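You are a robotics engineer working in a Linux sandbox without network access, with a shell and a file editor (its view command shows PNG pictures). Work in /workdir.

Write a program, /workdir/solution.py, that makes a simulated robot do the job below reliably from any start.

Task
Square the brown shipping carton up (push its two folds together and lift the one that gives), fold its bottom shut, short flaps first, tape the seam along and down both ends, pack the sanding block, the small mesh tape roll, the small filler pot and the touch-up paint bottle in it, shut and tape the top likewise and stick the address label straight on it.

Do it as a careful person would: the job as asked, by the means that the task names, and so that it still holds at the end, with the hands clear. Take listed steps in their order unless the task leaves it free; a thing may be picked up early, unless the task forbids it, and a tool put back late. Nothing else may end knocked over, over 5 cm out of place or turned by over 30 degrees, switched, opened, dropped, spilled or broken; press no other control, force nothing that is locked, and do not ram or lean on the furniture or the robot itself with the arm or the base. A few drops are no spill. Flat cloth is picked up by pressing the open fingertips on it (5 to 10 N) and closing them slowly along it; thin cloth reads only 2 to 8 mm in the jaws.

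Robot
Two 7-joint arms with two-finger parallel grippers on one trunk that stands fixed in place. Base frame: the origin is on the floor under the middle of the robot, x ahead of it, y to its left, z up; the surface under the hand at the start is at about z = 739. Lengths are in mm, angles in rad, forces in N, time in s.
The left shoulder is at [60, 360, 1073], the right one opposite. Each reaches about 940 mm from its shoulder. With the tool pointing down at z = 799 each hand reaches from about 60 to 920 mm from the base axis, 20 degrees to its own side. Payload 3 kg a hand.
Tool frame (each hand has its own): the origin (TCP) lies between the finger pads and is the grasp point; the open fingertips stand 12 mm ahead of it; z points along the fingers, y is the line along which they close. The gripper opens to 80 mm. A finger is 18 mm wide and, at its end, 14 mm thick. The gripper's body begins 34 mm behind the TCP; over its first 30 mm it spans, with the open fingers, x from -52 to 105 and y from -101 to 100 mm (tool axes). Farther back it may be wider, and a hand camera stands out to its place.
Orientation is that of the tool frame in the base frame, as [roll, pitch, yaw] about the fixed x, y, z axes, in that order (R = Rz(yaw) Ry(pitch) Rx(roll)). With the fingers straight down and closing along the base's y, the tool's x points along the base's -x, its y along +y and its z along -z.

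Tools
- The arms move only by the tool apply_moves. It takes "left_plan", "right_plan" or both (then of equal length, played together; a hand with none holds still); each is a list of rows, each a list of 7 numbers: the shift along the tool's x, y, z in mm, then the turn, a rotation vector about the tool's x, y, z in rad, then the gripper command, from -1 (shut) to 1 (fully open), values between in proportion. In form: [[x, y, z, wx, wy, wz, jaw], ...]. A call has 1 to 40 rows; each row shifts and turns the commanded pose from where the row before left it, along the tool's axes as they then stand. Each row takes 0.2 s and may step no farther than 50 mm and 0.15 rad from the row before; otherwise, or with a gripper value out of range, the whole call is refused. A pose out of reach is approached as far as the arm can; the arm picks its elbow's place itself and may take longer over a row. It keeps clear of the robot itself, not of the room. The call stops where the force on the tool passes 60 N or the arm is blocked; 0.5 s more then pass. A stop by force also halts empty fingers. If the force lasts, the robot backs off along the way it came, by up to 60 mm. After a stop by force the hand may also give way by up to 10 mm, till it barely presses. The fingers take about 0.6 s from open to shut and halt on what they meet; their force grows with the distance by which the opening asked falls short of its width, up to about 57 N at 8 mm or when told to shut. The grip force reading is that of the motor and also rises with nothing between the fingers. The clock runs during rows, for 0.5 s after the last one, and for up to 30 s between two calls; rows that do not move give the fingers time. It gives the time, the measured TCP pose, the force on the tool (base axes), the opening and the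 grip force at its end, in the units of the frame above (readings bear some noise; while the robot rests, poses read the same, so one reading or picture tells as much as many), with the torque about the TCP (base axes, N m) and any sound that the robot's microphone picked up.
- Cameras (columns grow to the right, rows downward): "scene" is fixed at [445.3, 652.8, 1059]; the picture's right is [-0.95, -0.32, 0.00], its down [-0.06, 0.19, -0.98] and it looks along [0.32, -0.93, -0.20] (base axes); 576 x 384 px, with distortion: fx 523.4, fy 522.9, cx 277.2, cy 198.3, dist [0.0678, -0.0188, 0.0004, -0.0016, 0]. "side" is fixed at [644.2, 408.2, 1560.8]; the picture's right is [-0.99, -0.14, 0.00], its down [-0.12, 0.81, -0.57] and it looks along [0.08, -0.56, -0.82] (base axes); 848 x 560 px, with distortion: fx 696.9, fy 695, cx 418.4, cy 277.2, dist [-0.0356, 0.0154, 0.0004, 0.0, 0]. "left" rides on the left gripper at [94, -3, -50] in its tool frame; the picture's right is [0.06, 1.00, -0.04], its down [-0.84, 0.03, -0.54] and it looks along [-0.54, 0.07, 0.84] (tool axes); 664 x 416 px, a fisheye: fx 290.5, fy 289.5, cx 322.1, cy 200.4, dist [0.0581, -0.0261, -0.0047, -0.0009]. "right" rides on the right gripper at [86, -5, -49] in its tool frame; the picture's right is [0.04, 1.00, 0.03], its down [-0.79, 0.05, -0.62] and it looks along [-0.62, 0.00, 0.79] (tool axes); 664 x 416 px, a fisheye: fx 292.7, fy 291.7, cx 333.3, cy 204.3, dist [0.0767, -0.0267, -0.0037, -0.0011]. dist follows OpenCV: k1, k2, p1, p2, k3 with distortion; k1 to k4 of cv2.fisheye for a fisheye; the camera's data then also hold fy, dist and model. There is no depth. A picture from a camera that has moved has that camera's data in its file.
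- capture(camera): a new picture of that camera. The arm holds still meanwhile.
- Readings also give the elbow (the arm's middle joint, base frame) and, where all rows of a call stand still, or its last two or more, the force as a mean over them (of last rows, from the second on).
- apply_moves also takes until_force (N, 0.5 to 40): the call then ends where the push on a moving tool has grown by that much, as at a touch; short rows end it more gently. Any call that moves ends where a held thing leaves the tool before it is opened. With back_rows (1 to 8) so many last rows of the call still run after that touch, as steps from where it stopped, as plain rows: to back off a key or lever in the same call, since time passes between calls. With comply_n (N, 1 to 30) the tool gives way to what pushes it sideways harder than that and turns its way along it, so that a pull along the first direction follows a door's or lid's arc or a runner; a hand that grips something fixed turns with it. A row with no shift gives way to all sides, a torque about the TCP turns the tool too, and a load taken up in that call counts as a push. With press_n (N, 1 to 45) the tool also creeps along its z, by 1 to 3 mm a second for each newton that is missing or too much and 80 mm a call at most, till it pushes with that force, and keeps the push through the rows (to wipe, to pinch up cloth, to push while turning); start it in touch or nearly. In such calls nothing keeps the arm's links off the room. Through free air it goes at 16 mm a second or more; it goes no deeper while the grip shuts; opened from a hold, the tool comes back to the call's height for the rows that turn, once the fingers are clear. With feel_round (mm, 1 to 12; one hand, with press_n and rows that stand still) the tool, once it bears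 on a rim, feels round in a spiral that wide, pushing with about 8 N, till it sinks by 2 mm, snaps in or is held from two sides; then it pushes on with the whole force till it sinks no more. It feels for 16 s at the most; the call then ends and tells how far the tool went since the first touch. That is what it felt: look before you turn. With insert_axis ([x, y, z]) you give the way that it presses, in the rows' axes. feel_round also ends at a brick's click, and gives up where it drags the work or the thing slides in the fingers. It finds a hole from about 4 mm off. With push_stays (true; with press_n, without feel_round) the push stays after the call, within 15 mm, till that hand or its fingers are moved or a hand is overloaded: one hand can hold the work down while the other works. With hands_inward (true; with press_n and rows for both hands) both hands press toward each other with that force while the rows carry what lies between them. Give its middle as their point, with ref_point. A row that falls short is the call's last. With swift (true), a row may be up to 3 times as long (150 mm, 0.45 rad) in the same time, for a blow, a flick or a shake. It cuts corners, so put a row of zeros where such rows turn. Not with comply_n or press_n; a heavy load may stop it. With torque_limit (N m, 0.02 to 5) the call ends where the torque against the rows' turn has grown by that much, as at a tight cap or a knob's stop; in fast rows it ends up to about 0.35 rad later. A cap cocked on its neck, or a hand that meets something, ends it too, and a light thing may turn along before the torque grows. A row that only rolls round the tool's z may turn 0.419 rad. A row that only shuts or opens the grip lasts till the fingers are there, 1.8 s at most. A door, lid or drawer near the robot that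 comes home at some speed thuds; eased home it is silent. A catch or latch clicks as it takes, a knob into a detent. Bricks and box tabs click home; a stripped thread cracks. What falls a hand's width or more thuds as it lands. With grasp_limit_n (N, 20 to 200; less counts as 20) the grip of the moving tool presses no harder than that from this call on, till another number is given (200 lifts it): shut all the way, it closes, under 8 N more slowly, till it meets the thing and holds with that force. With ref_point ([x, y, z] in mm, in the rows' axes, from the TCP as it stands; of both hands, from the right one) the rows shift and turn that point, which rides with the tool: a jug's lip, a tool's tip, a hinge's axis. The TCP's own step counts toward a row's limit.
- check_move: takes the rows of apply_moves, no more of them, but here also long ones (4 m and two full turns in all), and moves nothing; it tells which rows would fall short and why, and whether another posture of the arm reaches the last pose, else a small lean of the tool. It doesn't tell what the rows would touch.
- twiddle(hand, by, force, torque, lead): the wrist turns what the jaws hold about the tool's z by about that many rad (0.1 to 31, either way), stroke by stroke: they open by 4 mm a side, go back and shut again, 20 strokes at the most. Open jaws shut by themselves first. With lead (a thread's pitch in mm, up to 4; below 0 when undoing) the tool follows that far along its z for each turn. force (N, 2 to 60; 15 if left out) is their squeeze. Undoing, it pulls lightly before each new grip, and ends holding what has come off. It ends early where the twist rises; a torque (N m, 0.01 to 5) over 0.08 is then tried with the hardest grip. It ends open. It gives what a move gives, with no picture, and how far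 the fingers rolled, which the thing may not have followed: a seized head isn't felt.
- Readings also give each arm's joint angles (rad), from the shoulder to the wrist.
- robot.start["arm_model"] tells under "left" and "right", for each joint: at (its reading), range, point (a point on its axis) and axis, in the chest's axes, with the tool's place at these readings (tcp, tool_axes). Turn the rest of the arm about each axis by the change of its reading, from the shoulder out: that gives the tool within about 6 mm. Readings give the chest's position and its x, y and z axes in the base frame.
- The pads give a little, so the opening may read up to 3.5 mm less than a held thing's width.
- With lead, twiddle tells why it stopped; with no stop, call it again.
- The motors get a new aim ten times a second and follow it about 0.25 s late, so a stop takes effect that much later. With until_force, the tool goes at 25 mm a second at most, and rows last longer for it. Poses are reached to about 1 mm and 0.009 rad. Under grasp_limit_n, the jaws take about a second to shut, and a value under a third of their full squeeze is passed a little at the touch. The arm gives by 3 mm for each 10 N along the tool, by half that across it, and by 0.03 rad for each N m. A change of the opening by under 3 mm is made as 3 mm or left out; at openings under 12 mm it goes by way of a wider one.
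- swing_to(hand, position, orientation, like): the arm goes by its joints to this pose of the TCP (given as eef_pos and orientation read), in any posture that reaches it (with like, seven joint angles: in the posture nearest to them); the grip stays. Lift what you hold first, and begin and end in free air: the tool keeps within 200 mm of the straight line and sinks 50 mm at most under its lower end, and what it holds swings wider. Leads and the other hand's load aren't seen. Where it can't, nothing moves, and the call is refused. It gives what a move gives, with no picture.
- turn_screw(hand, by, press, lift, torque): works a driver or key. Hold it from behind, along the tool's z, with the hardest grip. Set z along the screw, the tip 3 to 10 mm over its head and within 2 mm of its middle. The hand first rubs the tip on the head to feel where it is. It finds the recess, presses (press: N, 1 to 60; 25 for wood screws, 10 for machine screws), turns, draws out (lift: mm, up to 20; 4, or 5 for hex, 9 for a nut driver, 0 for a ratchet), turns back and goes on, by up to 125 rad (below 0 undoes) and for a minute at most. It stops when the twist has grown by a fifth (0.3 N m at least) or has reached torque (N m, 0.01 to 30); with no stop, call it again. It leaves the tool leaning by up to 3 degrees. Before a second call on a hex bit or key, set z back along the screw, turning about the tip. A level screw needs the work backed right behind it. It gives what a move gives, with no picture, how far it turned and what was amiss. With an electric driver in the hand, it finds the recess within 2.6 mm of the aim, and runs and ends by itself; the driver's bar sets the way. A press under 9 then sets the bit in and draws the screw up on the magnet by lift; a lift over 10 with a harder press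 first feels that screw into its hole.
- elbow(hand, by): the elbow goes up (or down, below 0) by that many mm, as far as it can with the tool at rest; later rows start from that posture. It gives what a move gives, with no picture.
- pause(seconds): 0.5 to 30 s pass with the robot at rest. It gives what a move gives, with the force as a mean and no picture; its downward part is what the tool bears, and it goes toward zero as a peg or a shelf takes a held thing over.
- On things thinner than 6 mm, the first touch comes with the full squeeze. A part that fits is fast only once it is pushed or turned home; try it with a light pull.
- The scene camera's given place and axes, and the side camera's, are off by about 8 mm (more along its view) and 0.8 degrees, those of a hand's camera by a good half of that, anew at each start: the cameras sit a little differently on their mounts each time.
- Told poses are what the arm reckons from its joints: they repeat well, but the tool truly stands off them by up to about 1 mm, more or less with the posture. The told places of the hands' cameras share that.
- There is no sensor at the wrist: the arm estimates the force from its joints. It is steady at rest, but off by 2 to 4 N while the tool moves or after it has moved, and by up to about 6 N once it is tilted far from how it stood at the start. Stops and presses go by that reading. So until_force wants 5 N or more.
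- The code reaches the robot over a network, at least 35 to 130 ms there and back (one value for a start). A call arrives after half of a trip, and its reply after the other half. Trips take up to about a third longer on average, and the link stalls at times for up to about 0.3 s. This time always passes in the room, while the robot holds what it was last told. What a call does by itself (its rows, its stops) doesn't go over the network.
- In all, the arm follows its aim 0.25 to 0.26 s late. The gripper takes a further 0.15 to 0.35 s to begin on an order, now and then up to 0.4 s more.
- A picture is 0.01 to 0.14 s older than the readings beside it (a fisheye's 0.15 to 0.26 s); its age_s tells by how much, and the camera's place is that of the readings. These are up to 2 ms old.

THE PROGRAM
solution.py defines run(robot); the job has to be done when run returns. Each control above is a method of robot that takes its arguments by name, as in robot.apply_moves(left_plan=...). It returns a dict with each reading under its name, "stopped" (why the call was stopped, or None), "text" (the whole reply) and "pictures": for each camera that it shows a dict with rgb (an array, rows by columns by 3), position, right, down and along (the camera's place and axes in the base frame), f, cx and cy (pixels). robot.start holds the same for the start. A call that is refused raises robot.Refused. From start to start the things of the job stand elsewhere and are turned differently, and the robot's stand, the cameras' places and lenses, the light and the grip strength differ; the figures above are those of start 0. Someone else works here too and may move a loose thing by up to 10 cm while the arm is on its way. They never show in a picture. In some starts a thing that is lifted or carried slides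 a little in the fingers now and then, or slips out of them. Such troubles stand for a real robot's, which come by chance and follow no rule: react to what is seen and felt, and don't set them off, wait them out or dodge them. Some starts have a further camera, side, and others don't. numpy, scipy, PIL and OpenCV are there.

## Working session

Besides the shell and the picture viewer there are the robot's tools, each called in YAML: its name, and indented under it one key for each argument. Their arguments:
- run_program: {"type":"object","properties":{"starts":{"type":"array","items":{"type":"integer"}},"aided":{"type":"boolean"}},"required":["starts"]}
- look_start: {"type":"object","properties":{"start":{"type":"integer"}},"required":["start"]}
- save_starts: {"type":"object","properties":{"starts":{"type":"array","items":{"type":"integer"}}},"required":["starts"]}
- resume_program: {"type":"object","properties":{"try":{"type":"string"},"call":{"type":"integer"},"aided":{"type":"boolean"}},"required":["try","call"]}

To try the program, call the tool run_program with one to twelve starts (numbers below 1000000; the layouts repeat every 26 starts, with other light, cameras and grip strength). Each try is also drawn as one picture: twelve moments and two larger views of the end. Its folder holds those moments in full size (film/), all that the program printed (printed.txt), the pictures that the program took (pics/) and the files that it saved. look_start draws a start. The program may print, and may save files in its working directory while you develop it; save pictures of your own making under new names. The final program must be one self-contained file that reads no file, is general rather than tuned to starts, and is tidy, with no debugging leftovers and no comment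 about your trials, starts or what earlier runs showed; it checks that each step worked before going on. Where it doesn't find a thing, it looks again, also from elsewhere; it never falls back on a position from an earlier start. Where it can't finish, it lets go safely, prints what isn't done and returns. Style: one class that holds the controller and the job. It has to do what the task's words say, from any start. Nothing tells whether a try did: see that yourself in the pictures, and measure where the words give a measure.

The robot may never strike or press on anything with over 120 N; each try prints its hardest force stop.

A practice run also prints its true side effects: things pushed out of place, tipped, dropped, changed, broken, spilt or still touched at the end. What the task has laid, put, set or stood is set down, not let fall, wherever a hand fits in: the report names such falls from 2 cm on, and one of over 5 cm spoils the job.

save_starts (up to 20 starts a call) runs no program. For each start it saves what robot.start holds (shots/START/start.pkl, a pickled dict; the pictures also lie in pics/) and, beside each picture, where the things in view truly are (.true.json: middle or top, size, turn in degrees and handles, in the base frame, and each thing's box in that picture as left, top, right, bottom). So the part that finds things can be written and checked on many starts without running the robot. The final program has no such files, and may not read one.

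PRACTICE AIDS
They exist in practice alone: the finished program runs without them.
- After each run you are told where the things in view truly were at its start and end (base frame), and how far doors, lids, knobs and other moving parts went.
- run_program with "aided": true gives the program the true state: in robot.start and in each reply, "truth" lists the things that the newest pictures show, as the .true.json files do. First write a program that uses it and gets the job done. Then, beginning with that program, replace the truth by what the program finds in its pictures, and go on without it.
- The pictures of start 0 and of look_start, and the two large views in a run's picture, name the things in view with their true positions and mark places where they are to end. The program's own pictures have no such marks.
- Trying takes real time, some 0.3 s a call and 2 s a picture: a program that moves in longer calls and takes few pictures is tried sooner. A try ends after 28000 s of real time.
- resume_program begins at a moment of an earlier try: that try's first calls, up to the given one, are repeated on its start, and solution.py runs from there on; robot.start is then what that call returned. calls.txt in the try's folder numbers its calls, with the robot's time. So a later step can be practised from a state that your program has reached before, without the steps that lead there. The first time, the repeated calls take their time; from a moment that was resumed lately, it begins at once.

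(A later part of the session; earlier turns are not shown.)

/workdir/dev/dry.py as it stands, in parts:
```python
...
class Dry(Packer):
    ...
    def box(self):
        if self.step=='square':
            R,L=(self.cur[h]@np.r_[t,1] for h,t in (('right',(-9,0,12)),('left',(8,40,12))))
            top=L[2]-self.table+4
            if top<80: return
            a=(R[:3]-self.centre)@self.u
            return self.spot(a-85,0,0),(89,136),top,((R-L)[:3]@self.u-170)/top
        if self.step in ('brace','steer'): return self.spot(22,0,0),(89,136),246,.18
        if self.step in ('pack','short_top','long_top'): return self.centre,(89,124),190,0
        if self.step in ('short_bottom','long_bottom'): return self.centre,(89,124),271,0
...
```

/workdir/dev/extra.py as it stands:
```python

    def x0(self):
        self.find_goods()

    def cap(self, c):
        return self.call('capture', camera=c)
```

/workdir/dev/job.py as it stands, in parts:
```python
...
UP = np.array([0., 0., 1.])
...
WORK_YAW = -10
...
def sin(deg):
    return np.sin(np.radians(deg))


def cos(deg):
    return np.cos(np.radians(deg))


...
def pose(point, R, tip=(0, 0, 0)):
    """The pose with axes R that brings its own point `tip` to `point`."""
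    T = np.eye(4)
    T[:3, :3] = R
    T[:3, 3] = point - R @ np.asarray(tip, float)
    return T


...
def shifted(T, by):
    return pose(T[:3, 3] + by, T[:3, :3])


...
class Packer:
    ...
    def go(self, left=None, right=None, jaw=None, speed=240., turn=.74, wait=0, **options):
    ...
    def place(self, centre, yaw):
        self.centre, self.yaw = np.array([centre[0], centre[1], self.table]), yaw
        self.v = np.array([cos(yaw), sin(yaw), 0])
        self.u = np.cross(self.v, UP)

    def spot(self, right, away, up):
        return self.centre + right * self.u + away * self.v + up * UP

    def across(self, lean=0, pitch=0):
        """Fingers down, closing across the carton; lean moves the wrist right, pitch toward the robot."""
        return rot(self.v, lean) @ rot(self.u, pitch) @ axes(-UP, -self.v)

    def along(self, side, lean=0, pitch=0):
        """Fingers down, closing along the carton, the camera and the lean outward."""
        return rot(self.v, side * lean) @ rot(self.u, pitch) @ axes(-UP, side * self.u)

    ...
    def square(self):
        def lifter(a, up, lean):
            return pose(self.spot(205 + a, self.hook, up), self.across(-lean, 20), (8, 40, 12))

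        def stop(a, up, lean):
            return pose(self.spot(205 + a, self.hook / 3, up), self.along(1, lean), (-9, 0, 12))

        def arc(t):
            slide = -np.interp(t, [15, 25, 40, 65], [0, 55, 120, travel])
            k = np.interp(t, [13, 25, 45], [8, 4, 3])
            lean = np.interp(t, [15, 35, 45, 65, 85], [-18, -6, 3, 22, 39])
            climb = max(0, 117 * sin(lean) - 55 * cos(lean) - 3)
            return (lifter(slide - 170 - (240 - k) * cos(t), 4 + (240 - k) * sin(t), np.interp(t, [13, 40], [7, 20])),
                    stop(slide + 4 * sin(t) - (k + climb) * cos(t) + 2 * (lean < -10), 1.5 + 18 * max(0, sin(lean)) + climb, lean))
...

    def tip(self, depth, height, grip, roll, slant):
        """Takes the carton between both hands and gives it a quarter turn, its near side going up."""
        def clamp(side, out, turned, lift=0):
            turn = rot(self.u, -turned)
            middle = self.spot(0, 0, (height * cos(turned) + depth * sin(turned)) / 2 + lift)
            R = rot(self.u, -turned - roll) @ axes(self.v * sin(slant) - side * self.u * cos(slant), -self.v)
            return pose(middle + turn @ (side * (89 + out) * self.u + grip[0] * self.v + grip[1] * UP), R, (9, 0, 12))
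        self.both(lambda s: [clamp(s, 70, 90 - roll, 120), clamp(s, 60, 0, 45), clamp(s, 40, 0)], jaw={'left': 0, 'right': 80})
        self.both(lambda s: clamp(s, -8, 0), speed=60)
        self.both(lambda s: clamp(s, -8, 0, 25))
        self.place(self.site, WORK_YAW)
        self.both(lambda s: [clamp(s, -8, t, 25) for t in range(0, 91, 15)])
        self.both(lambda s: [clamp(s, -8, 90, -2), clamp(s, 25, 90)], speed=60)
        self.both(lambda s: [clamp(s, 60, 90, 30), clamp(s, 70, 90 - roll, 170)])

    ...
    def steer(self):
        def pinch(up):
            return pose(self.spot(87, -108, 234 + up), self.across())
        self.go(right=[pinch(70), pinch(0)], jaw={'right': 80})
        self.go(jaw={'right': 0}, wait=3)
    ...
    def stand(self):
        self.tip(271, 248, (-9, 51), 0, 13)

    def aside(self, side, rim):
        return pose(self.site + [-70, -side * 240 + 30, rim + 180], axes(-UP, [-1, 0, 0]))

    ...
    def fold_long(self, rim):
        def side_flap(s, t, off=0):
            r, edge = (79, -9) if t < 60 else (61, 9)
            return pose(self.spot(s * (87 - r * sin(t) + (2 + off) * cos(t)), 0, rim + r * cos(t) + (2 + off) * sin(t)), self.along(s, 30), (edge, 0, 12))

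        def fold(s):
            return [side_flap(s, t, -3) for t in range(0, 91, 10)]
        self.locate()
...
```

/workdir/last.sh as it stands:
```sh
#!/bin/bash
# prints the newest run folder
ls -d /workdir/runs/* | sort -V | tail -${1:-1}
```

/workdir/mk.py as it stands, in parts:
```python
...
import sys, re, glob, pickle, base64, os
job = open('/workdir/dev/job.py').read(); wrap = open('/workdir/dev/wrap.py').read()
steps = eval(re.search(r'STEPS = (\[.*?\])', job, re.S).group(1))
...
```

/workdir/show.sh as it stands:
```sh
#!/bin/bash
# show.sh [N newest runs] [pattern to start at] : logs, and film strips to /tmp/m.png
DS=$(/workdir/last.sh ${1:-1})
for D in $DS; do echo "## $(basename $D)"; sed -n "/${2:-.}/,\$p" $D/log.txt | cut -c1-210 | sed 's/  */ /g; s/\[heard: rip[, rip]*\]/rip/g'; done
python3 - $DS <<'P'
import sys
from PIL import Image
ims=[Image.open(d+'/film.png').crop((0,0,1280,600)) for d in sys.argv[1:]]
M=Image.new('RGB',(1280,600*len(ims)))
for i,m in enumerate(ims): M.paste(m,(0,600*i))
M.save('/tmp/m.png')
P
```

run_program:
  starts: [1,2]
  aided: true

```text
start 1: the program ran to its end; ended at 93 s after 38 calls; force stops 0; side effects: owner carton back bottom is still touched; owner carton front bottom is still touched; picture: runs/052_start1/film.png
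truly, at the start (base frame, mm): brown shipping carton middle [629.0, -192.0, 736.0], turned -102.0 degrees; sanding block middle [679.0, 27.0, 753.0], turned 90.0 degrees; brown shipping carton inside top [586.0, -183.0, 822.0], turned -102.0 degrees; small mesh tape roll middle [676.0, 120.0, 764.0], turned 81.0 degrees; small filler pot middle [846.0, 82.0, 768.0], turned 75.0 degrees; touch-up paint bottle middle [813.0, 13.0, 774.0], turned -70.0 degrees; address label middle [820.0, -469.0, 809.0], turned -102.0 degrees; brown shipping carton back bottom flap middle [503.0, -339.0, 745.0], turned to 0.0 degrees (shut 90.0, open 0.0); brown shipping carton back wall middle [594.0, -358.0, 745.0], turned to 178.0 degrees (shut 90.0, open 0.0); brown shipping carton right bottom flap middle [499.0, -374.0, 739.0], turned to -0.0 degrees (shut 90.0, open 0.0); brown shipping carton left bottom flap middle [549.0, -139.0, 743.0], turned to 0.0 degrees (shut 90.0, open 0.0); brown shipping carton front bottom flap middle [538.0, -173.0, 736.0], turned to 0.0 degrees (shut 90.0, open 0.0); brown shipping carton back top flap middle [686.0, -378.0, 745.0], turned to 0.0 degrees (shut 90.0, open 0.0); touch-up goods board middle [759.0, 66.0, 740.0], turned -95.0 degrees; brown shipping carton right top flap middle [675.0, -411.0, 739.0], turned to -0.0 degrees (shut 90.0, open 0.0); brown shipping carton left wall middle [637.0, -158.0, 743.0], turned to 2.0 degrees (shut 90.0, open 0.0)
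truly, at the end (base frame, mm): brown shipping carton middle [640.0, -56.0, 866.0], turned 165.0 degrees; sanding block middle [679.0, 27.0, 753.0], turned 90.0 degrees; brown shipping carton inside top [617.0, -138.0, 913.0], turned 165.0 degrees; small mesh tape roll middle [676.0, 120.0, 764.0], turned 81.0 degrees; small filler pot middle [846.0, 82.0, 768.0], turned 75.0 degrees; touch-up paint bottle middle [813.0, 13.0, 774.0], turned -70.0 degrees; address label middle [820.0, -469.0, 809.0], turned -102.0 degrees; brown shipping carton back bottom flap middle [598.0, -182.0, 937.0], turned to 66.5 degrees (shut 90.0, open 0.0); brown shipping carton front bottom flap middle [629.0, -96.0, 923.0], turned to 82.9 degrees (shut 90.0, open 0.0); brown shipping carton right bottom flap middle [537.0, -118.0, 916.0], turned to 89.2 degrees (shut 90.0, open 0.0); brown shipping carton left bottom flap middle [690.0, -157.0, 915.0], turned to 89.6 degrees (shut 90.0, open 0.0); brown shipping carton back wall middle [587.0, -221.0, 870.0], turned to 92.3 degrees (shut 90.0, open 0.0); brown shipping carton right wall middle [496.0, -106.0, 868.0], turned to 87.7 degrees (shut 90.0, open 0.0); brown shipping carton left wall middle [731.0, -171.0, 868.0], turned to 87.7 degrees (shut 90.0, open 0.0); brown shipping carton front top flap middle [636.0, -70.0, 775.0], turned to 17.4 degrees (shut 90.0, open 0.0); brown shipping carton back top flap middle [587.0, -223.0, 776.0], turned to 0.5 degrees (shut 90.0, open 0.0)
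truly, parts that move: brown shipping carton back bottom flap turns from 90 (shut) to 0 (open) degrees: 0 at the start, -1.4 to 66.5 on the way, 66.5 at the end; brown shipping carton back wall turns from 90 (shut) to 0 (open) degrees: 178 at the start, 83.3 to 178 on the way, 92.3 at the end; brown shipping carton right bottom flap turns from 90 (shut) to 0 (open) degrees: -0 at the start, -0 to 91 on the way, 89.2 at the end; brown shipping carton left bottom flap turns from 90 (shut) to 0 (open) degrees: 0 at the start, 0 to 93.8 on the way, 89.6 at the end; brown shipping carton front bottom flap turns from 90 (shut) to 0 (open) degrees: 0 at the start, -8.6 to 90 on the way, 82.9 at the end; brown shipping carton back top flap turns from 90 (shut) to 0 (open) degrees: 0 at the start, 0 to 5.3 on the way, 0.5 at the end; brown shipping carton right top flap turns from 90 (shut) to 0 (open) degrees: -0 at the start, -0 to 0.5 on the way, 0.5 at the end; brown shipping carton left wall turns from 90 (shut) to 0 (open) degrees: 2 at the start, 2 to 96.7 on the way, 87.7 at the end

start 2: the program ran to its end; ended at 22 s after 9 calls; force stops 1, the hardest at 60 N; side effects: owner carton back is still touched; owner carton left is still touched; picture: runs/052_start2/film.png
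truly, at the start (base frame, mm): brown shipping carton middle [666.0, -182.0, 732.0], turned -79.0 degrees; sanding block middle [699.0, 124.0, 749.0], turned -88.0 degrees; brown shipping carton inside top [622.0, -190.0, 819.0], turned -79.0 degrees; small mesh tape roll middle [834.0, 180.0, 761.0], turned -145.0 degrees; small filler pot middle [705.0, 226.0, 762.0], turned -14.0 degrees; touch-up paint bottle middle [836.0, 87.0, 768.0], turned 152.0 degrees; address label middle [892.0, -353.0, 806.0], turned -107.0 degrees; brown shipping carton front bottom flap middle [574.0, -199.0, 732.0], turned to 0.0 degrees (shut 90.0, open 0.0); brown shipping carton left bottom flap middle [571.0, -164.0, 739.0], turned to 0.0 degrees (shut 90.0, open 0.0); brown shipping carton back bottom flap middle [605.0, -366.0, 742.0], turned to 0.0 degrees (shut 90.0, open 0.0); brown shipping carton right bottom flap middle [616.0, -400.0, 735.0], turned to -0.0 degrees (shut 90.0, open 0.0); brown shipping carton left wall middle [659.0, -147.0, 739.0], turned to 2.0 degrees (shut 90.0, open 0.0); brown shipping carton back wall middle [698.0, -349.0, 742.0], turned to 178.0 degrees (shut 90.0, open 0.0); brown shipping carton right wall middle [704.0, -383.0, 735.0], turned to 2.0 degrees (shut 90.0, open 0.0); brown shipping carton left top flap middle [747.0, -130.0, 739.0], turned to 0.0 degrees (shut 90.0, open 0.0); brown shipping carton front top flap middle [758.0, -164.0, 732.0], turned to 0.0 degrees (shut 90.0, open 0.0)
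truly, at the end (base frame, mm): brown shipping carton middle [638.0, -186.0, 866.0], turned -99.0 degrees; sanding block middle [699.0, 124.0, 749.0], turned -88.0 degrees; brown shipping carton inside top [631.0, -274.0, 908.0], turned -99.0 degrees; small mesh tape roll middle [834.0, 180.0, 761.0], turned -145.0 degrees; small filler pot middle [705.0, 226.0, 762.0], turned -14.0 degrees; touch-up paint bottle middle [836.0, 87.0, 768.0], turned 152.0 degrees; address label middle [892.0, -353.0, 806.0], turned -107.0 degrees; brown shipping carton left wall middle [673.0, -161.0, 1053.0], turned to 135.0 degrees (shut 90.0, open 0.0); brown shipping carton right wall middle [659.0, -265.0, 835.0], turned to 135.0 degrees (shut 90.0, open 0.0); brown shipping carton back wall middle [694.0, -240.0, 1021.0], turned to 45.0 degrees (shut 90.0, open 0.0); brown shipping carton left bottom flap middle [591.0, -190.0, 1072.0], turned to -0.0 degrees (shut 90.0, open 0.0); brown shipping carton left top flap middle [756.0, -131.0, 1033.0], turned to -0.0 degrees (shut 90.0, open 0.0); brown shipping carton right bottom flap middle [576.0, -294.0, 854.0], turned to 0.8 degrees (shut 90.0, open 0.0); brown shipping carton right top flap middle [741.0, -236.0, 815.0], turned to 0.3 degrees (shut 90.0, open 0.0); brown shipping carton back bottom flap middle [607.0, -271.0, 1041.0], turned to 0.0 degrees (shut 90.0, open 0.0); brown shipping carton back top flap middle [780.0, -209.0, 1000.0], turned to 0.0 degrees (shut 90.0, open 0.0)
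truly, parts that move: brown shipping carton front bottom flap turns from 90 (shut) to 0 (open) degrees: 0 at the start, 0 to 0 on the way, -0 at the end; brown shipping carton left bottom flap turns from 90 (shut) to 0 (open) degrees: 0 at the start, 0 to 0 on the way, -0 at the end; brown shipping carton back bottom flap turns from 90 (shut) to 0 (open) degrees: 0 at the start, 0 to 0 on the way, 0 at the end; brown shipping carton right bottom flap turns from 90 (shut) to 0 (open) degrees: -0 at the start, -0 to 0.8 on the way, 0.8 at the end; brown shipping carton left wall turns from 90 (shut) to 0 (open) degrees: 2 at the start, 2 to 135 on the way, 135 at the end; brown shipping carton back wall turns from 90 (shut) to 0 (open) degrees: 178 at the start, 45 to 178 on the way, 45 at the end; brown shipping carton right wall turns from 90 (shut) to 0 (open) degrees: 2 at the start, 2 to 135 on the way, 135 at the end; brown shipping carton left top flap turns from 90 (shut) to 0 (open) degrees: 0 at the start, 0 to 0 on the way, -0 at the end
```

```bash
cd /workdir && for D in $(./last.sh 2); do echo "## $D"; tail -22 $D/log.txt | cut -c1-220 | sed 's/  */ /g'; done; ./show.sh 2 NOTHING
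```

```text
## /workdir/runs/052_start1
21 tip:230 L -15,1,6 R 18,-2,4 | c=5,10,122 y2 tilt83 th83 b:34,1,-2,0 
22 tip:231 L -15,2,0 R 9,-3,-3 | c=-1,10,144 y7 tilt89 th90 
23 tip:233 L -12,1,1 R 11,-4,0 | c=-1,-1,152 y0 tilt93 th90 b:31,1,-1,0 
24 tip:234 L 0,2,0 R -3,-1,0 | c=0,-1,136 y3 th83 
25 tip:235 L 0,1,0 R 0,-2,-2 | c=0,-1,136 y3 th83 
== short_bottom t=58
26 ready:269 L 1,1,1 R -2,-1,2 | c=0,-1,136 y3 th83 
27 swing L 1,2,0 R -1,-1,1 | c=0,-1,136 y3 th83 
28 fold_short:291 L 0,3,1 R 0,0,0 | c=0,0,136 y0 th83 
29 fold_short:292 L 1,4,1 R 0,-2,8 | c=-11,4,136 y-8 th88 b:94,1,-2,0 t:0,0,0,4 
30 fold_short:294 L -1,-1,11 R -1,-2,6 | c=-1,0,136 y0 th88 b:94,86,-2,0 
31 fold_short:295 L 0,-1,11 R -1,1,-1 | c=-1,0,136 y0 th88 
32 fold_short:296 L 0,-1,10 R 0,-2,0 | c=-1,0,136 y0 th88 
33 fold_short:301 L -1,0,7 R -1,-1,8 | c=-1,0,136 y0 th88 b:89,89,-2,0 
34 fold_short:302 L 0,1,0 R -2,-1,6 | c=-1,1,136 y0 th88 
== long_bottom t=83
35 fold_long:312 L 1,1,0 R -2,-1,7 | c=0,0,136 y0 th88 
36 fold_long:313 L -2,0,4 R 0,-2,5 | c=2,0,136 y0 th88 b:91,91,90,0 
37 fold_long:314 L 1,1,5 R -1,-1,2 | c=3,0,136 y0 th88 
38 fold_long:315 L 3,3,1 R -1,-5,34 | c=-26,0,134 y0 tilt89 th88 b:90,89,83,66 t:0,0,17,0 MISS right -1,1,17 0.01 q [ 0.1 0.2 0.1 2.3 0.8 0.6 -1.7]
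 right joints allow a turn about the tool's z of: [3.84, -1.92] 
TROUBLE strict
## /workdir/runs/052_start2
== survey t=0
1 survey:580 L 0,-1,2 R -1,0,1 | c=0,0,6 y0 tilt0 th2 
== make_room t=3
== square t=3
2 square:200 L 1,0,1 R -2,1,4 | c=0,0,6 y0 tilt0 th2 
3 square:202 L -8,0,1 R 4,1,2 | c=0,-1,6 y0 tilt0 th2 
4 square:202 L -8,-1,-1 R 6,1,2 | c=0,-1,10 y0 tilt1 th2 
5 square:202 L -10,0,1 R 7,0,1 | c=0,-1,33 y0 tilt8 th2 
6 square:202 L -14,1,2 R 11,1,1 | c=0,-1,33 y-1 tilt8 th2 
7 square:202 L -16,0,4 R 14,1,3 | c=-1,-1,33 y-1 tilt13 th15 
8 square:203 L -1,-1,3 R 3,2,-1 | c=-109,-2,144 y1 tilt82 th98 
== brace t=19
9 brace:214 L -3,1,3 R 1,0,-2 | c=67,-6,213 y-18 tilt68 th135 MISS right 99,-8,-97 0.04 q [-0.8 0.7 0.8 1.8 0.1 1. -1.9]
 right joints allow a turn about the tool's z of: [4.189, -2.269] stops so far: 1, the hardest at 60 N stopped in row 7 (left hand): the force on the tool passed its limit at 60 N (the readings are from after the st
TROUBLE strict
## 052_start1
## 052_start2
```

View /tmp/m.png

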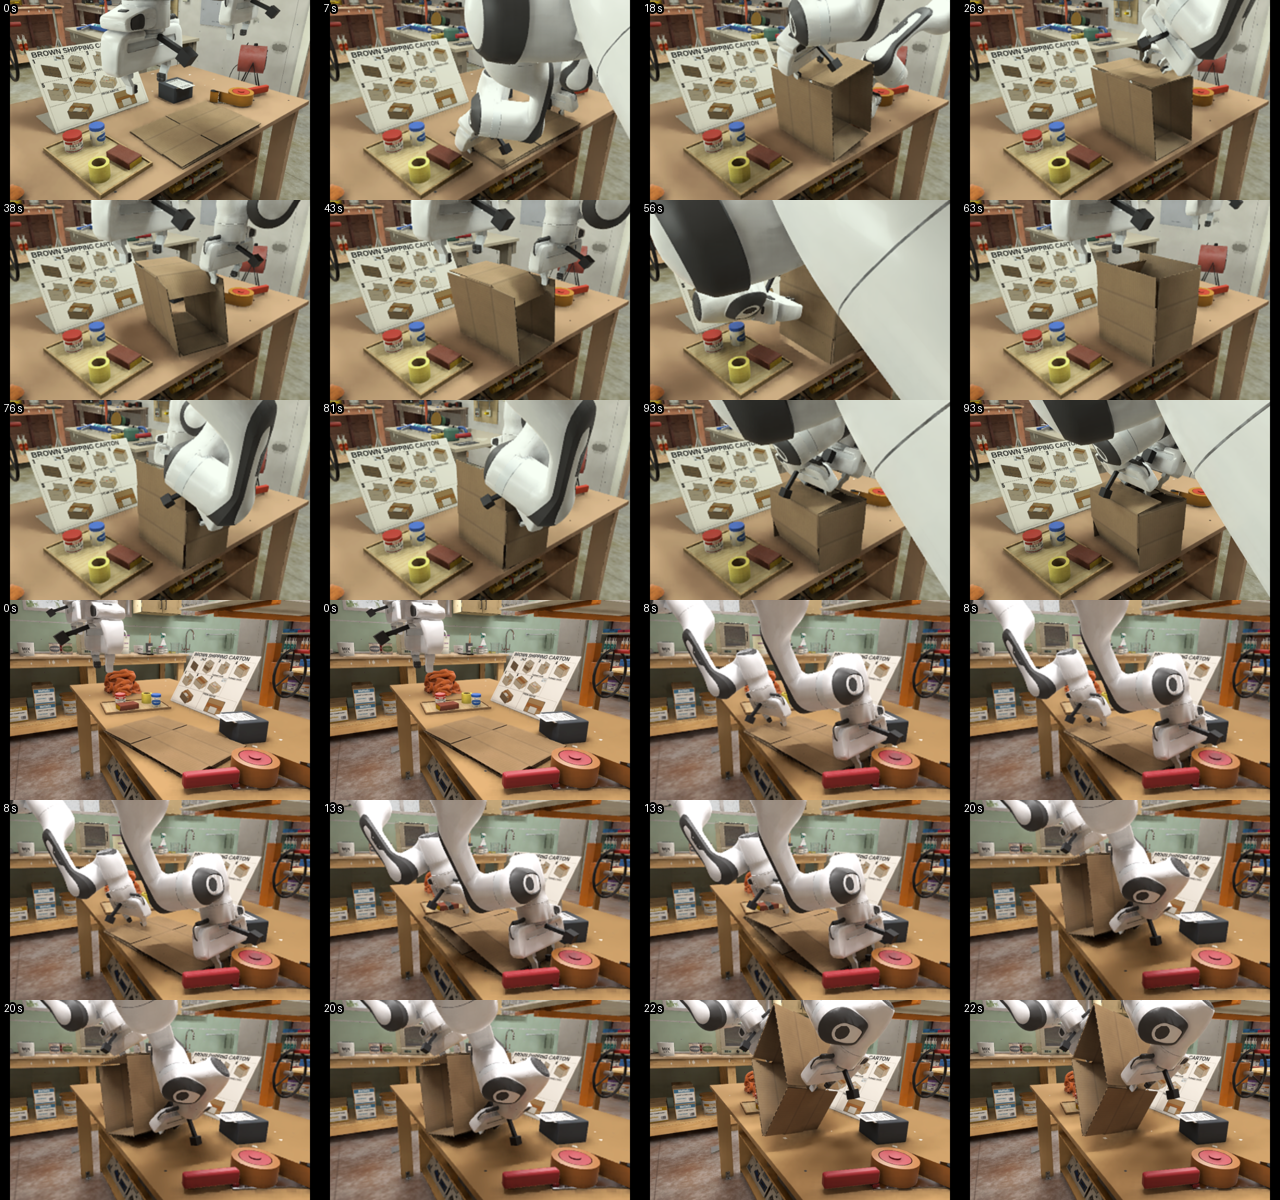

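```bash
cd /workdir && head -28 runs/052_start1/log.txt | cut -c1-200 | sed 's/  */ /g'; sed -n '/== long_bottom/,/== fetch/p' runs/033_start11/log.txt | cut -c1-200
```

```text
== survey t=0
1 survey:580 L 0,0,0 R 0,-1,0 | c=0,0,6 y0 tilt0 th2 
== make_room t=2
== square t=2
2 square:200 L -1,2,2 R -2,-2,-1 | c=0,0,6 y0 tilt0 th2 
3 square:202 L -8,2,1 R 7,-1,2 | c=-1,1,6 y0 tilt0 th2 
4 square:202 L -9,2,-1 R 8,0,0 | c=-1,1,11 y0 tilt1 th2 
5 square:202 L -11,2,1 R 10,-1,1 | c=-1,1,34 y0 tilt8 th2 
6 square:202 L -14,1,1 R 14,-1,1 | c=-2,1,33 y0 tilt8 th2 
7 square:202 L -16,1,1 R 16,-1,1 | c=-2,1,34 y0 tilt14 th15 
8 square:203 L -2,4,4 R 1,-1,-4 | c=-86,0,141 y1 tilt84 th97 
== brace t=17
9 brace:214 L 0,1,3 R 1,-1,-1 | c=17,0,122 y1 tilt82 th82 
10 brace:215 L -1,1,3 R 0,-2,10 | c=16,0,122 y1 tilt82 th82 
11 brace:217 L 1,2,1 R -3,-3,11 | c=16,0,122 y1 tilt82 th82 
12 brace:218 L -5,-8,10 R 1,3,10 | c=29,26,122 y-13 tilt83 th83 b:58,0,-9,0 
13 brace:219 L 1,1,-1 R -1,0,11 | c=28,26,122 y-11 tilt82 th82 
14 brace:220 L 1,1,0 R -1,-2,0 | c=28,24,120 y-14 tilt78 th78 b:34,0,-6,0 
== steer t=34
15 steer:255 L 1,0,0 R -1,-1,2 | c=28,24,120 y-14 tilt78 th78 
16 steer:256 L 1,1,0 R 1,0,3 | c=23,7,121 y-2 tilt80 th80 
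17 steer:258 L 0,1,-1 R 1,3,2 | c=11,10,131 y20 tilt85 th80 
18 steer:259 L 0,0,0 R -2,1,-2 | c=-2,8,121 y3 tilt79 th79 
19 steer:260 L 1,0,0 R -1,-1,-1 | c=-2,8,121 y3 tilt79 th79 
== stand t=44
20 tip:229 L 0,2,1 R -2,-2,1 | c=-2,8,121 y3 tilt79 th79 
21 tip:230 L -15,1,6 R 18,-2,4 | c=5,10,122 y2 tilt83 th83 b:34,1,-2,0 
22 tip:231 L -15,2,0 R 9,-3,-3 | c=-1,10,144 y7 tilt89 th90 
== long_bottom t=90
38 fold_long:296 L -1,1,0 R 2,-1,3 | c=0,0,136 y0 th88 b:92/92/-2/-1 t:0//0/1   
39 fold_long:297 L 0,2,7 R 2,-1,3 | c=2,-1,136 y1 th88 b:92/92/90/-1 t:0//1/2   
40 fold_long:298 L -1,-1,8 R 0,-1,0 | c=2,-1,136 y1 th88 b:90/90/90/-1 t:0//0/2   
41 fold_long:299 L -3,0,7 R 4,0,7 | c=0,-1,136 y1 th88 b:90/90/90/90 t:0//2/1   
42 fold_long:300 L 1,2,0 R 0,1,-2 | c=0,-2,136 y0 th88 b:89/89/51/44 t:0//2/1   
== fetch_gun t=102
```

```bash
cd /workdir && python3 - <<'E'
s=open('/workdir/dev/job.py').read()
a=s.index("        def arc(t):"); b=s.index("    def tip(self")
s=s[:a]+'''        def arc(t, press=0):
            slide = -np.interp(t, [15, 25, 40, 65], [0, 55, 120, 195])
            k = np.interp(t, [13, 25, 45], [8, 4, 3])
            lean = np.interp(t, [15, 35, 45, 68], [-18, -6, 3, 23])
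            return (lifter(slide - 170 - (240 - k) * cos(t), 4 + (240 - k) * sin(t) - press, np.interp(t, [13, 40, 55, 73], [7, 20, 20, 5])),
                    stop(slide + 4 * sin(t) - k * cos(t) + 2 * (lean < -10), 1.5 + 18 * max(0, sin(lean)), lean))
        self.go([lifter(-410, 120, 7), lifter(-417, 15, 7), lifter(-417, 2.5, 7)], [stop(12, 120, -18), stop(10, 10, -18), stop(10, 1, -18)], jaw={'right': 50})
        for s, lift in ((4, 0), (5, 10), (7, 55), (10, 55), (12, 55)):
            self.go(lifter(-410 + s, 2.5 + lift, 7), stop(-s + 3, 1, -18), speed=40)
        self.go(*map(list, zip(*[arc(t) for t in range(15, 71, 5)], arc(74), arc(74, 4))), speed=80)
        self.go([arc(t, 4)[0] for t in (78, 84, 89)], [stop(-172, 10, 23), stop(-150, 30, 20), stop(-130, 90, 20)], speed=100)
        self.place(self.spot(-73, 0, 0), self.yaw)

    def brace(self):
        def presser(a, up):
            return pose(self.spot(a, 0, up), self.along(1, 40), (9, 0, 12))

        def folder(t, off=0):
            r = 50
            return pose(self.spot(0, -46 - r * cos(t) - (2 + off) * sin(t), 246 - r * sin(t) + (2 + off) * cos(t)), self.along(-1, 0, 40), (0, -40, 12))
        self.go(right=[presser(140, 275), presser(74, 275)], jaw={'right': 70})
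        self.go(right=presser(74, 248 - 7), speed=60)
        L = self.aim['left']
        self.go(left=[shifted(L, 25 * UP - 8 * self.u), shifted(L, 50 * UP - 60 * self.v - 40 * self.u), shifted(folder(0, 40), -60 * self.u), folder(0, 20)])
        self.go(left=[folder(t) for t in range(0, 101, 10)], speed=80)
        self.go(left=[folder(t, 10) for t in range(100, 19, -20)] + [folder(0, 40), self.aside(-1, 186)])
        self.go(right=[presser(50, 246), presser(50, 280), presser(170, 280)], speed=150)

'''+s[b:]
s=s.replace('''        def pinch(up):
            return pose(self.spot(87, -108, 234 + up), self.across())
        self.go(right=[pinch(70), pinch(0)], jaw={'right': 80})''','''        def pinch(up):
            return pose(self.spot(65, -108, 234 + up), self.across(-5))
        self.go(right=[pinch(70), pinch(0)], jaw={'right': 80})''')
s=s.replace("        self.place(self.site, WORK_YAW)\n        self.go(right=pinch(0), speed=80, turn=.4)","        self.place(self.site + 18 * self.u, WORK_YAW)\n        self.go(right=pinch(0), speed=80, turn=.4)")
s=s.replace("        self.tip(271, 248, (-9, 51), 0, 13)","        self.place(self.site, WORK_YAW)\n        self.tip(271, 248, (-9, 57), 0, 13)")
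s=s.replace("return [side_flap(s, t, -3) for t in range(0, 91, 10)]","return [side_flap(s, t, -3) for t in range(0, 91, 10)] + [side_flap(s, 90, -6)] * (s < 0)")
open('/workdir/dev/job.py','w').write(s)
s=open('/workdir/dev/dry.py').read()
s=s.replace("a=(R[:3]-self.centre)@self.u\n","a=(R[:3]-self.centre)@self.u if top<232 else 14\n").replace("return self.spot(22,0,0),(89,136),246,.18","return self.spot(0,0,0),(89,136),248,0")
open('/workdir/dev/dry.py','w').write(s)
E
OMP_NUM_THREADS=1 python3 dev/dry.py survey stand; ./mk.py - survey label
```

```text
 0 (627.0, -150.0, -15.0) slide 10,-20 8
 1 (602.0, -175.0, -15.0) slide -15,0 8
 2 (645.0, -126.0, -15.0) square:201 rwrist-BOX 9
 3 (653.0, -120.0, 35.0) 
 4 (645.0, -127.0, -15.0) 
 5 (642.0, -131.0, 0.0) 
 6 (646.0, -128.0, 40.0) 
 7 (670.0, -95.0, -15.0) 
 8 (644.0, -129.0, -35.0) slide 15,-40 8
 9 (644.0, -128.0, -15.0) slide 5,-10 8
10 (645.0, -127.0, -15.0) 
11 (645.0, -145.0, -35.0) slide 35,-15 8
12 (649.0, -104.0, -15.0) steer:253 palm-palm 13
```

```bash
cd /workdir && sed -i 's/return pose(self.site + \[-70, -side \* 240 + 30, rim + 180\]/return pose(max(self.site, self.centre, key=lambda p: -side * p[1]) + [-70, -side * 240 + 30, rim + 180]/' dev/job.py && ./mk.py - survey label
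```

```text
(no output)
```

run_program:
  starts: [1,2]
  aided: true

```text
start 1: the program ran to its end; ended at 227 s after 94 calls; force stops 0; side effects: none; picture: runs/053_start1/film.png
truly, at the start (base frame, mm): brown shipping carton middle [629.0, -192.0, 736.0], turned -102.0 degrees; sanding block middle [679.0, 27.0, 753.0], turned 90.0 degrees; brown shipping carton inside top [586.0, -183.0, 822.0], turned -102.0 degrees; small mesh tape roll middle [676.0, 120.0, 764.0], turned 81.0 degrees; small filler pot middle [846.0, 82.0, 768.0], turned 75.0 degrees; touch-up paint bottle middle [813.0, 13.0, 774.0], turned -70.0 degrees; address label middle [820.0, -469.0, 809.0], turned -102.0 degrees; brown shipping carton back bottom flap middle [503.0, -339.0, 745.0], turned to 0.0 degrees (shut 90.0, open 0.0); brown shipping carton back wall middle [594.0, -358.0, 745.0], turned to 178.0 degrees (shut 90.0, open 0.0); brown shipping carton right bottom flap middle [499.0, -374.0, 739.0], turned to -0.0 degrees (shut 90.0, open 0.0); brown shipping carton left bottom flap middle [549.0, -139.0, 743.0], turned to 0.0 degrees (shut 90.0, open 0.0); brown shipping carton front bottom flap middle [538.0, -173.0, 736.0], turned to 0.0 degrees (shut 90.0, open 0.0); brown shipping carton back top flap middle [686.0, -378.0, 745.0], turned to 0.0 degrees (shut 90.0, open 0.0); touch-up goods board middle [759.0, 66.0, 740.0], turned -95.0 degrees; brown shipping carton right top flap middle [675.0, -411.0, 739.0], turned to -0.0 degrees (shut 90.0, open 0.0); brown shipping carton left wall middle [637.0, -158.0, 743.0], turned to 2.0 degrees (shut 90.0, open 0.0)
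truly, at the end (base frame, mm): brown shipping carton middle [634.0, -94.0, 786.0], turned -11.0 degrees; sanding block middle [679.0, 27.0, 753.0], turned 90.0 degrees; brown shipping carton inside top [618.0, -179.0, 742.0], turned -11.0 degrees; small mesh tape roll middle [676.0, 120.0, 764.0], turned 81.0 degrees; small filler pot middle [679.0, -218.0, 768.0], turned 70.0 degrees; touch-up paint bottle middle [813.0, 13.0, 774.0], turned -70.0 degrees; address label middle [820.0, -469.0, 809.0], turned -102.0 degrees; brown shipping carton back top flap middle [609.0, -265.0, 880.0], turned to 1.4 degrees (shut 90.0, open 0.0); brown shipping carton front top flap middle [634.0, -93.0, 880.0], turned to -0.5 degrees (shut 90.0, open 0.0); brown shipping carton left top flap middle [500.0, -157.0, 876.0], turned to -1.5 degrees (shut 90.0, open 0.0); brown shipping carton right top flap middle [741.0, -202.0, 876.0], turned to 0.4 degrees (shut 90.0, open 0.0); brown shipping carton back wall middle [608.0, -265.0, 786.0], turned to 92.3 degrees (shut 90.0, open 0.0); brown shipping carton left wall middle [502.0, -157.0, 786.0], turned to 87.7 degrees (shut 90.0, open 0.0); brown shipping carton right wall middle [741.0, -202.0, 786.0], turned to 87.7 degrees (shut 90.0, open 0.0); brown shipping carton back bottom flap middle [616.0, -223.0, 736.0], turned to 90.0 degrees (shut 90.0, open 0.0); brown shipping carton left bottom flap middle [544.0, -164.0, 739.0], turned to 89.7 degrees (shut 90.0, open 0.0)
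truly, parts that move: brown shipping carton back bottom flap turns from 90 (shut) to 0 (open) degrees: 0 at the start, 0 to 90 on the way, 90 at the end; brown shipping carton back wall turns from 90 (shut) to 0 (open) degrees: 178 at the start, 89.9 to 178 on the way, 92.3 at the end; brown shipping carton right bottom flap turns from 90 (shut) to 0 (open) degrees: -0 at the start, -0 to 90.8 on the way, 89.7 at the end; brown shipping carton left bottom flap turns from 90 (shut) to 0 (open) degrees: 0 at the start, 0 to 95.3 on the way, 89.7 at the end; brown shipping carton front bottom flap turns from 90 (shut) to 0 (open) degrees: 0 at the start, -4.3 to 90.3 on the way, 90 at the end; brown shipping carton back top flap turns from 90 (shut) to 0 (open) degrees: 0 at the start, 0 to 4 on the way, 1.4 at the end; brown shipping carton right top flap turns from 90 (shut) to 0 (open) degrees: -0 at the start, -0 to 0.4 on the way, 0.4 at the end; brown shipping carton left wall turns from 90 (shut) to 0 (open) degrees: 2 at the start, 2 to 90.1 on the way, 87.7 at the end

start 2: the program ran to its end; ended at 83 s after 35 calls; force stops 0; side effects: none; picture: runs/053_start2/film.png
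truly, at the start (base frame, mm): brown shipping carton middle [666.0, -182.0, 732.0], turned -79.0 degrees; sanding block middle [699.0, 124.0, 749.0], turned -88.0 degrees; brown shipping carton inside top [622.0, -190.0, 819.0], turned -79.0 degrees; small mesh tape roll middle [834.0, 180.0, 761.0], turned -145.0 degrees; small filler pot middle [705.0, 226.0, 762.0], turned -14.0 degrees; touch-up paint bottle middle [836.0, 87.0, 768.0], turned 152.0 degrees; address label middle [892.0, -353.0, 806.0], turned -107.0 degrees; brown shipping carton front bottom flap middle [574.0, -199.0, 732.0], turned to 0.0 degrees (shut 90.0, open 0.0); brown shipping carton left bottom flap middle [571.0, -164.0, 739.0], turned to 0.0 degrees (shut 90.0, open 0.0); brown shipping carton back bottom flap middle [605.0, -366.0, 742.0], turned to 0.0 degrees (shut 90.0, open 0.0); brown shipping carton right bottom flap middle [616.0, -400.0, 735.0], turned to -0.0 degrees (shut 90.0, open 0.0); brown shipping carton left wall middle [659.0, -147.0, 739.0], turned to 2.0 degrees (shut 90.0, open 0.0); brown shipping carton back wall middle [698.0, -349.0, 742.0], turned to 178.0 degrees (shut 90.0, open 0.0); brown shipping carton right wall middle [704.0, -383.0, 735.0], turned to 2.0 degrees (shut 90.0, open 0.0); brown shipping carton left top flap middle [747.0, -130.0, 739.0], turned to 0.0 degrees (shut 90.0, open 0.0); brown shipping carton front top flap middle [758.0, -164.0, 732.0], turned to 0.0 degrees (shut 90.0, open 0.0)
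truly, at the end (base frame, mm): brown shipping carton middle [657.0, -138.0, 732.0], turned -79.0 degrees; sanding block middle [699.0, 124.0, 749.0], turned -88.0 degrees; brown shipping carton inside top [613.0, -147.0, 819.0], turned -79.0 degrees; small mesh tape roll middle [834.0, 180.0, 761.0], turned -145.0 degrees; small filler pot middle [705.0, 226.0, 762.0], turned -14.0 degrees; touch-up paint bottle middle [836.0, 87.0, 768.0], turned 152.0 degrees; address label middle [892.0, -353.0, 806.0], turned -107.0 degrees; brown shipping carton back wall middle [689.0, -297.0, 788.0], turned to 162.4 degrees (shut 90.0, open 0.0); brown shipping carton back top flap middle [781.0, -279.0, 788.0], turned to 0.0 degrees (shut 90.0, open 0.0); brown shipping carton back bottom flap middle [597.0, -316.0, 788.0], turned to 0.0 degrees (shut 90.0, open 0.0); brown shipping carton right wall middle [697.0, -336.0, 758.0], turned to 17.6 degrees (shut 90.0, open 0.0); brown shipping carton right top flap middle [785.0, -318.0, 758.0], turned to 0.2 degrees (shut 90.0, open 0.0); brown shipping carton right bottom flap middle [608.0, -353.0, 758.0], turned to 0.6 degrees (shut 90.0, open 0.0); brown shipping carton left bottom flap middle [561.0, -117.0, 761.0], turned to 0.7 degrees (shut 90.0, open 0.0); brown shipping carton left wall middle [649.0, -100.0, 762.0], turned to 17.6 degrees (shut 90.0, open 0.0); brown shipping carton front bottom flap middle [565.0, -157.0, 732.0], turned to 0.0 degrees (shut 90.0, open 0.0)
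truly, parts that move: brown shipping carton front bottom flap turns from 90 (shut) to 0 (open) degrees: 0 at the start, 0 to 0 on the way, 0 at the end; brown shipping carton left bottom flap turns from 90 (shut) to 0 (open) degrees: 0 at the start, 0 to 0.7 on the way, 0.7 at the end; brown shipping carton back bottom flap turns from 90 (shut) to 0 (open) degrees: 0 at the start, 0 to 0 on the way, 0 at the end; brown shipping carton right bottom flap turns from 90 (shut) to 0 (open) degrees: -0 at the start, -0 to 0.7 on the way, 0.6 at the end; brown shipping carton left wall turns from 90 (shut) to 0 (open) degrees: 2 at the start, 2 to 76.2 on the way, 17.6 at the end; brown shipping carton back wall turns from 90 (shut) to 0 (open) degrees: 178 at the start, 103.8 to 178 on the way, 162.4 at the end; brown shipping carton right wall turns from 90 (shut) to 0 (open) degrees: 2 at the start, 2 to 76.2 on the way, 17.6 at the end; brown shipping carton left top flap turns from 90 (shut) to 0 (open) degrees: 0 at the start, 0 to 0.4 on the way, 0.4 at the end
```

```bash
cd /workdir && for D in $(./last.sh 2); do echo "## $D"; (sed -n '/^8 /,/^21 /p' $D/log.txt; echo ...; tail -8 $D/log.txt) | cut -c1-220 | sed 's/  */ /g'; done; ./show.sh 2 NOTHING
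```

```text
## /workdir/runs/053_start1
8 square:201 L -3,0,8 R 2,0,-2 | c=-108,1,121 y0 tilt73 th75 
9 square:202 L -1,2,7 R -1,0,-2 | c=-77,2,123 y0 tilt88 th88 
== brace t=19
10 brace:212 L -1,3,7 R -1,-2,0 | c=-3,2,123 y0 tilt88 th88 
11 brace:213 L 0,5,7 R -1,-5,19 | c=-4,2,123 y0 tilt88 th88 
12 brace:215 L 1,2,0 R -3,-3,18 | c=-3,2,124 y0 tilt88 th88 
13 brace:216 L 0,-1,1 R -2,-4,19 | c=-4,2,123 y-2 tilt88 th88 b:95,0,0,0 
14 brace:217 L 0,1,0 R -3,-3,20 | c=-4,2,123 y-1 tilt88 th88 b:47,0,0,0 
15 brace:218 L -1,0,1 R -2,-2,-1 | c=-13,2,122 y0 tilt84 th84 b:47,0,-4,0 
== steer t=36
16 steer:253 L 1,0,1 R -2,1,0 | c=-13,2,122 y0 tilt84 th84 
17 steer:254 L 1,0,1 R -2,0,0 | c=-11,0,123 y1 tilt84 th84 
18 steer:256 L 1,0,0 R -1,-2,2 | c=-12,1,124 y0 tilt85 th84 
19 steer:257 L 1,1,0 R -1,-2,0 | c=-14,0,122 y1 tilt83 th83 
20 steer:258 L 0,1,0 R -2,-1,0 | c=-14,0,122 y1 tilt83 th83 
== stand t=46
21 tip:227 L -1,1,1 R -2,-2,0 | c=4,0,122 y1 tilt83 th83 
...
89 pack:455 L 1,0,-1 R -1,1,1 | c=0,0,52 y0 th88 
90 pack:458 L 0,0,-1 R -1,0,2 | c=0,0,52 y0 th88 
91 pack:459 L -3,-8,16 R 0,0,0 | c=1,19,52 y1 th88 pot 26,62,40 t26 
92 pack:460 L 1,3,4 R -1,0,0 | c=1,19,52 y1 th88 pot 27,81,34 t1 
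93 pack:461 L 1,3,6 R -1,0,-1 | c=1,19,52 y1 th88 pot 27,77,38 t10 
94 pack:462 L -1,3,-2 R 0,-1,0 | c=0,18,52 y0 th88 pot 27,83,34 t0 MISS left -3,4,-15 0.02 q [ 0.6 1. 0.4 0.9 -0.3 1.4 -0.9]
 left joints allow a turn about the tool's z of: [2.793, -3.142] 
TROUBLE strict
## /workdir/runs/053_start2
8 square:201 L -3,-1,10 R 2,2,-4 | c=-107,-1,122 y0 tilt74 th76 
9 square:202 L -1,-2,1 R -1,1,1 | c=-22,-1,120 y0 tilt60 th52 
== brace t=20
10 brace:212 L 1,-1,1 R 0,1,1 | c=24,0,28 y0 tilt0 th18 [heard: thud]
11 brace:213 L 0,0,2 R 0,3,2 | c=24,0,28 y0 tilt0 th18 
12 brace:215 L -1,0,2 R 0,2,1 | c=24,0,28 y0 tilt0 th18 
13 brace:216 L 1,2,1 R 0,2,1 | c=24,0,28 y0 tilt0 th18 
14 brace:217 L 0,-1,1 R 1,2,2 | c=24,0,28 y0 tilt0 th18 
15 brace:218 L -1,0,1 R -1,2,0 | c=24,0,28 y0 tilt0 th18 
== steer t=36
16 steer:253 L 1,0,2 R -2,1,3 | c=24,0,28 y0 tilt0 th18 
17 steer:254 L 0,-1,2 R -1,2,2 | c=24,0,28 y0 tilt0 th18 
18 steer:256 L -1,0,1 R 0,1,2 | c=68,37,28 y21 tilt0 th18 
19 steer:257 L -1,0,1 R 0,1,2 | c=68,37,28 y21 tilt0 th18 
20 steer:258 L -1,-2,1 R -1,1,1 | c=68,37,28 y21 tilt0 th18 
== stand t=47
21 tip:227 L -1,-1,4 R -1,1,4 | c=85,44,28 y21 tilt0 th18 
...
30 fold_short:291 L 0,0,2 R 0,1,2 | c=0,0,28 y0 tilt0 th18 
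31 fold_short:293 L 1,-1,1 R 0,1,2 | c=0,0,28 y0 tilt0 th18 
32 fold_short:294 L 1,-1,2 R -1,2,1 | c=0,0,28 y0 tilt0 th18 
33 fold_short:295 L 1,-2,-1 R -1,1,2 | c=0,0,28 y0 tilt0 th18 
34 fold_short:300 L 1,-1,0 R -1,1,4 | c=0,0,28 y0 tilt0 th18 
35 fold_short:301 L 1,-2,1 R -2,1,3 | c=0,0,28 y0 tilt0 th18 MISS left 22,-6,-76 0.40 q [ 0.6 0.5 0.4 1.8 -0.7 0.7 -0.1]
 left hand out of reach, approached as far as the arm can: row 5 (row 5: the arm would meet the other arm; short by 24.0 mm and 0.122 rad) left joints allow a turn about the tool's z of: [0.175, 0.0] 
TROUBLE strict
## 053_start1
## 053_start2
```

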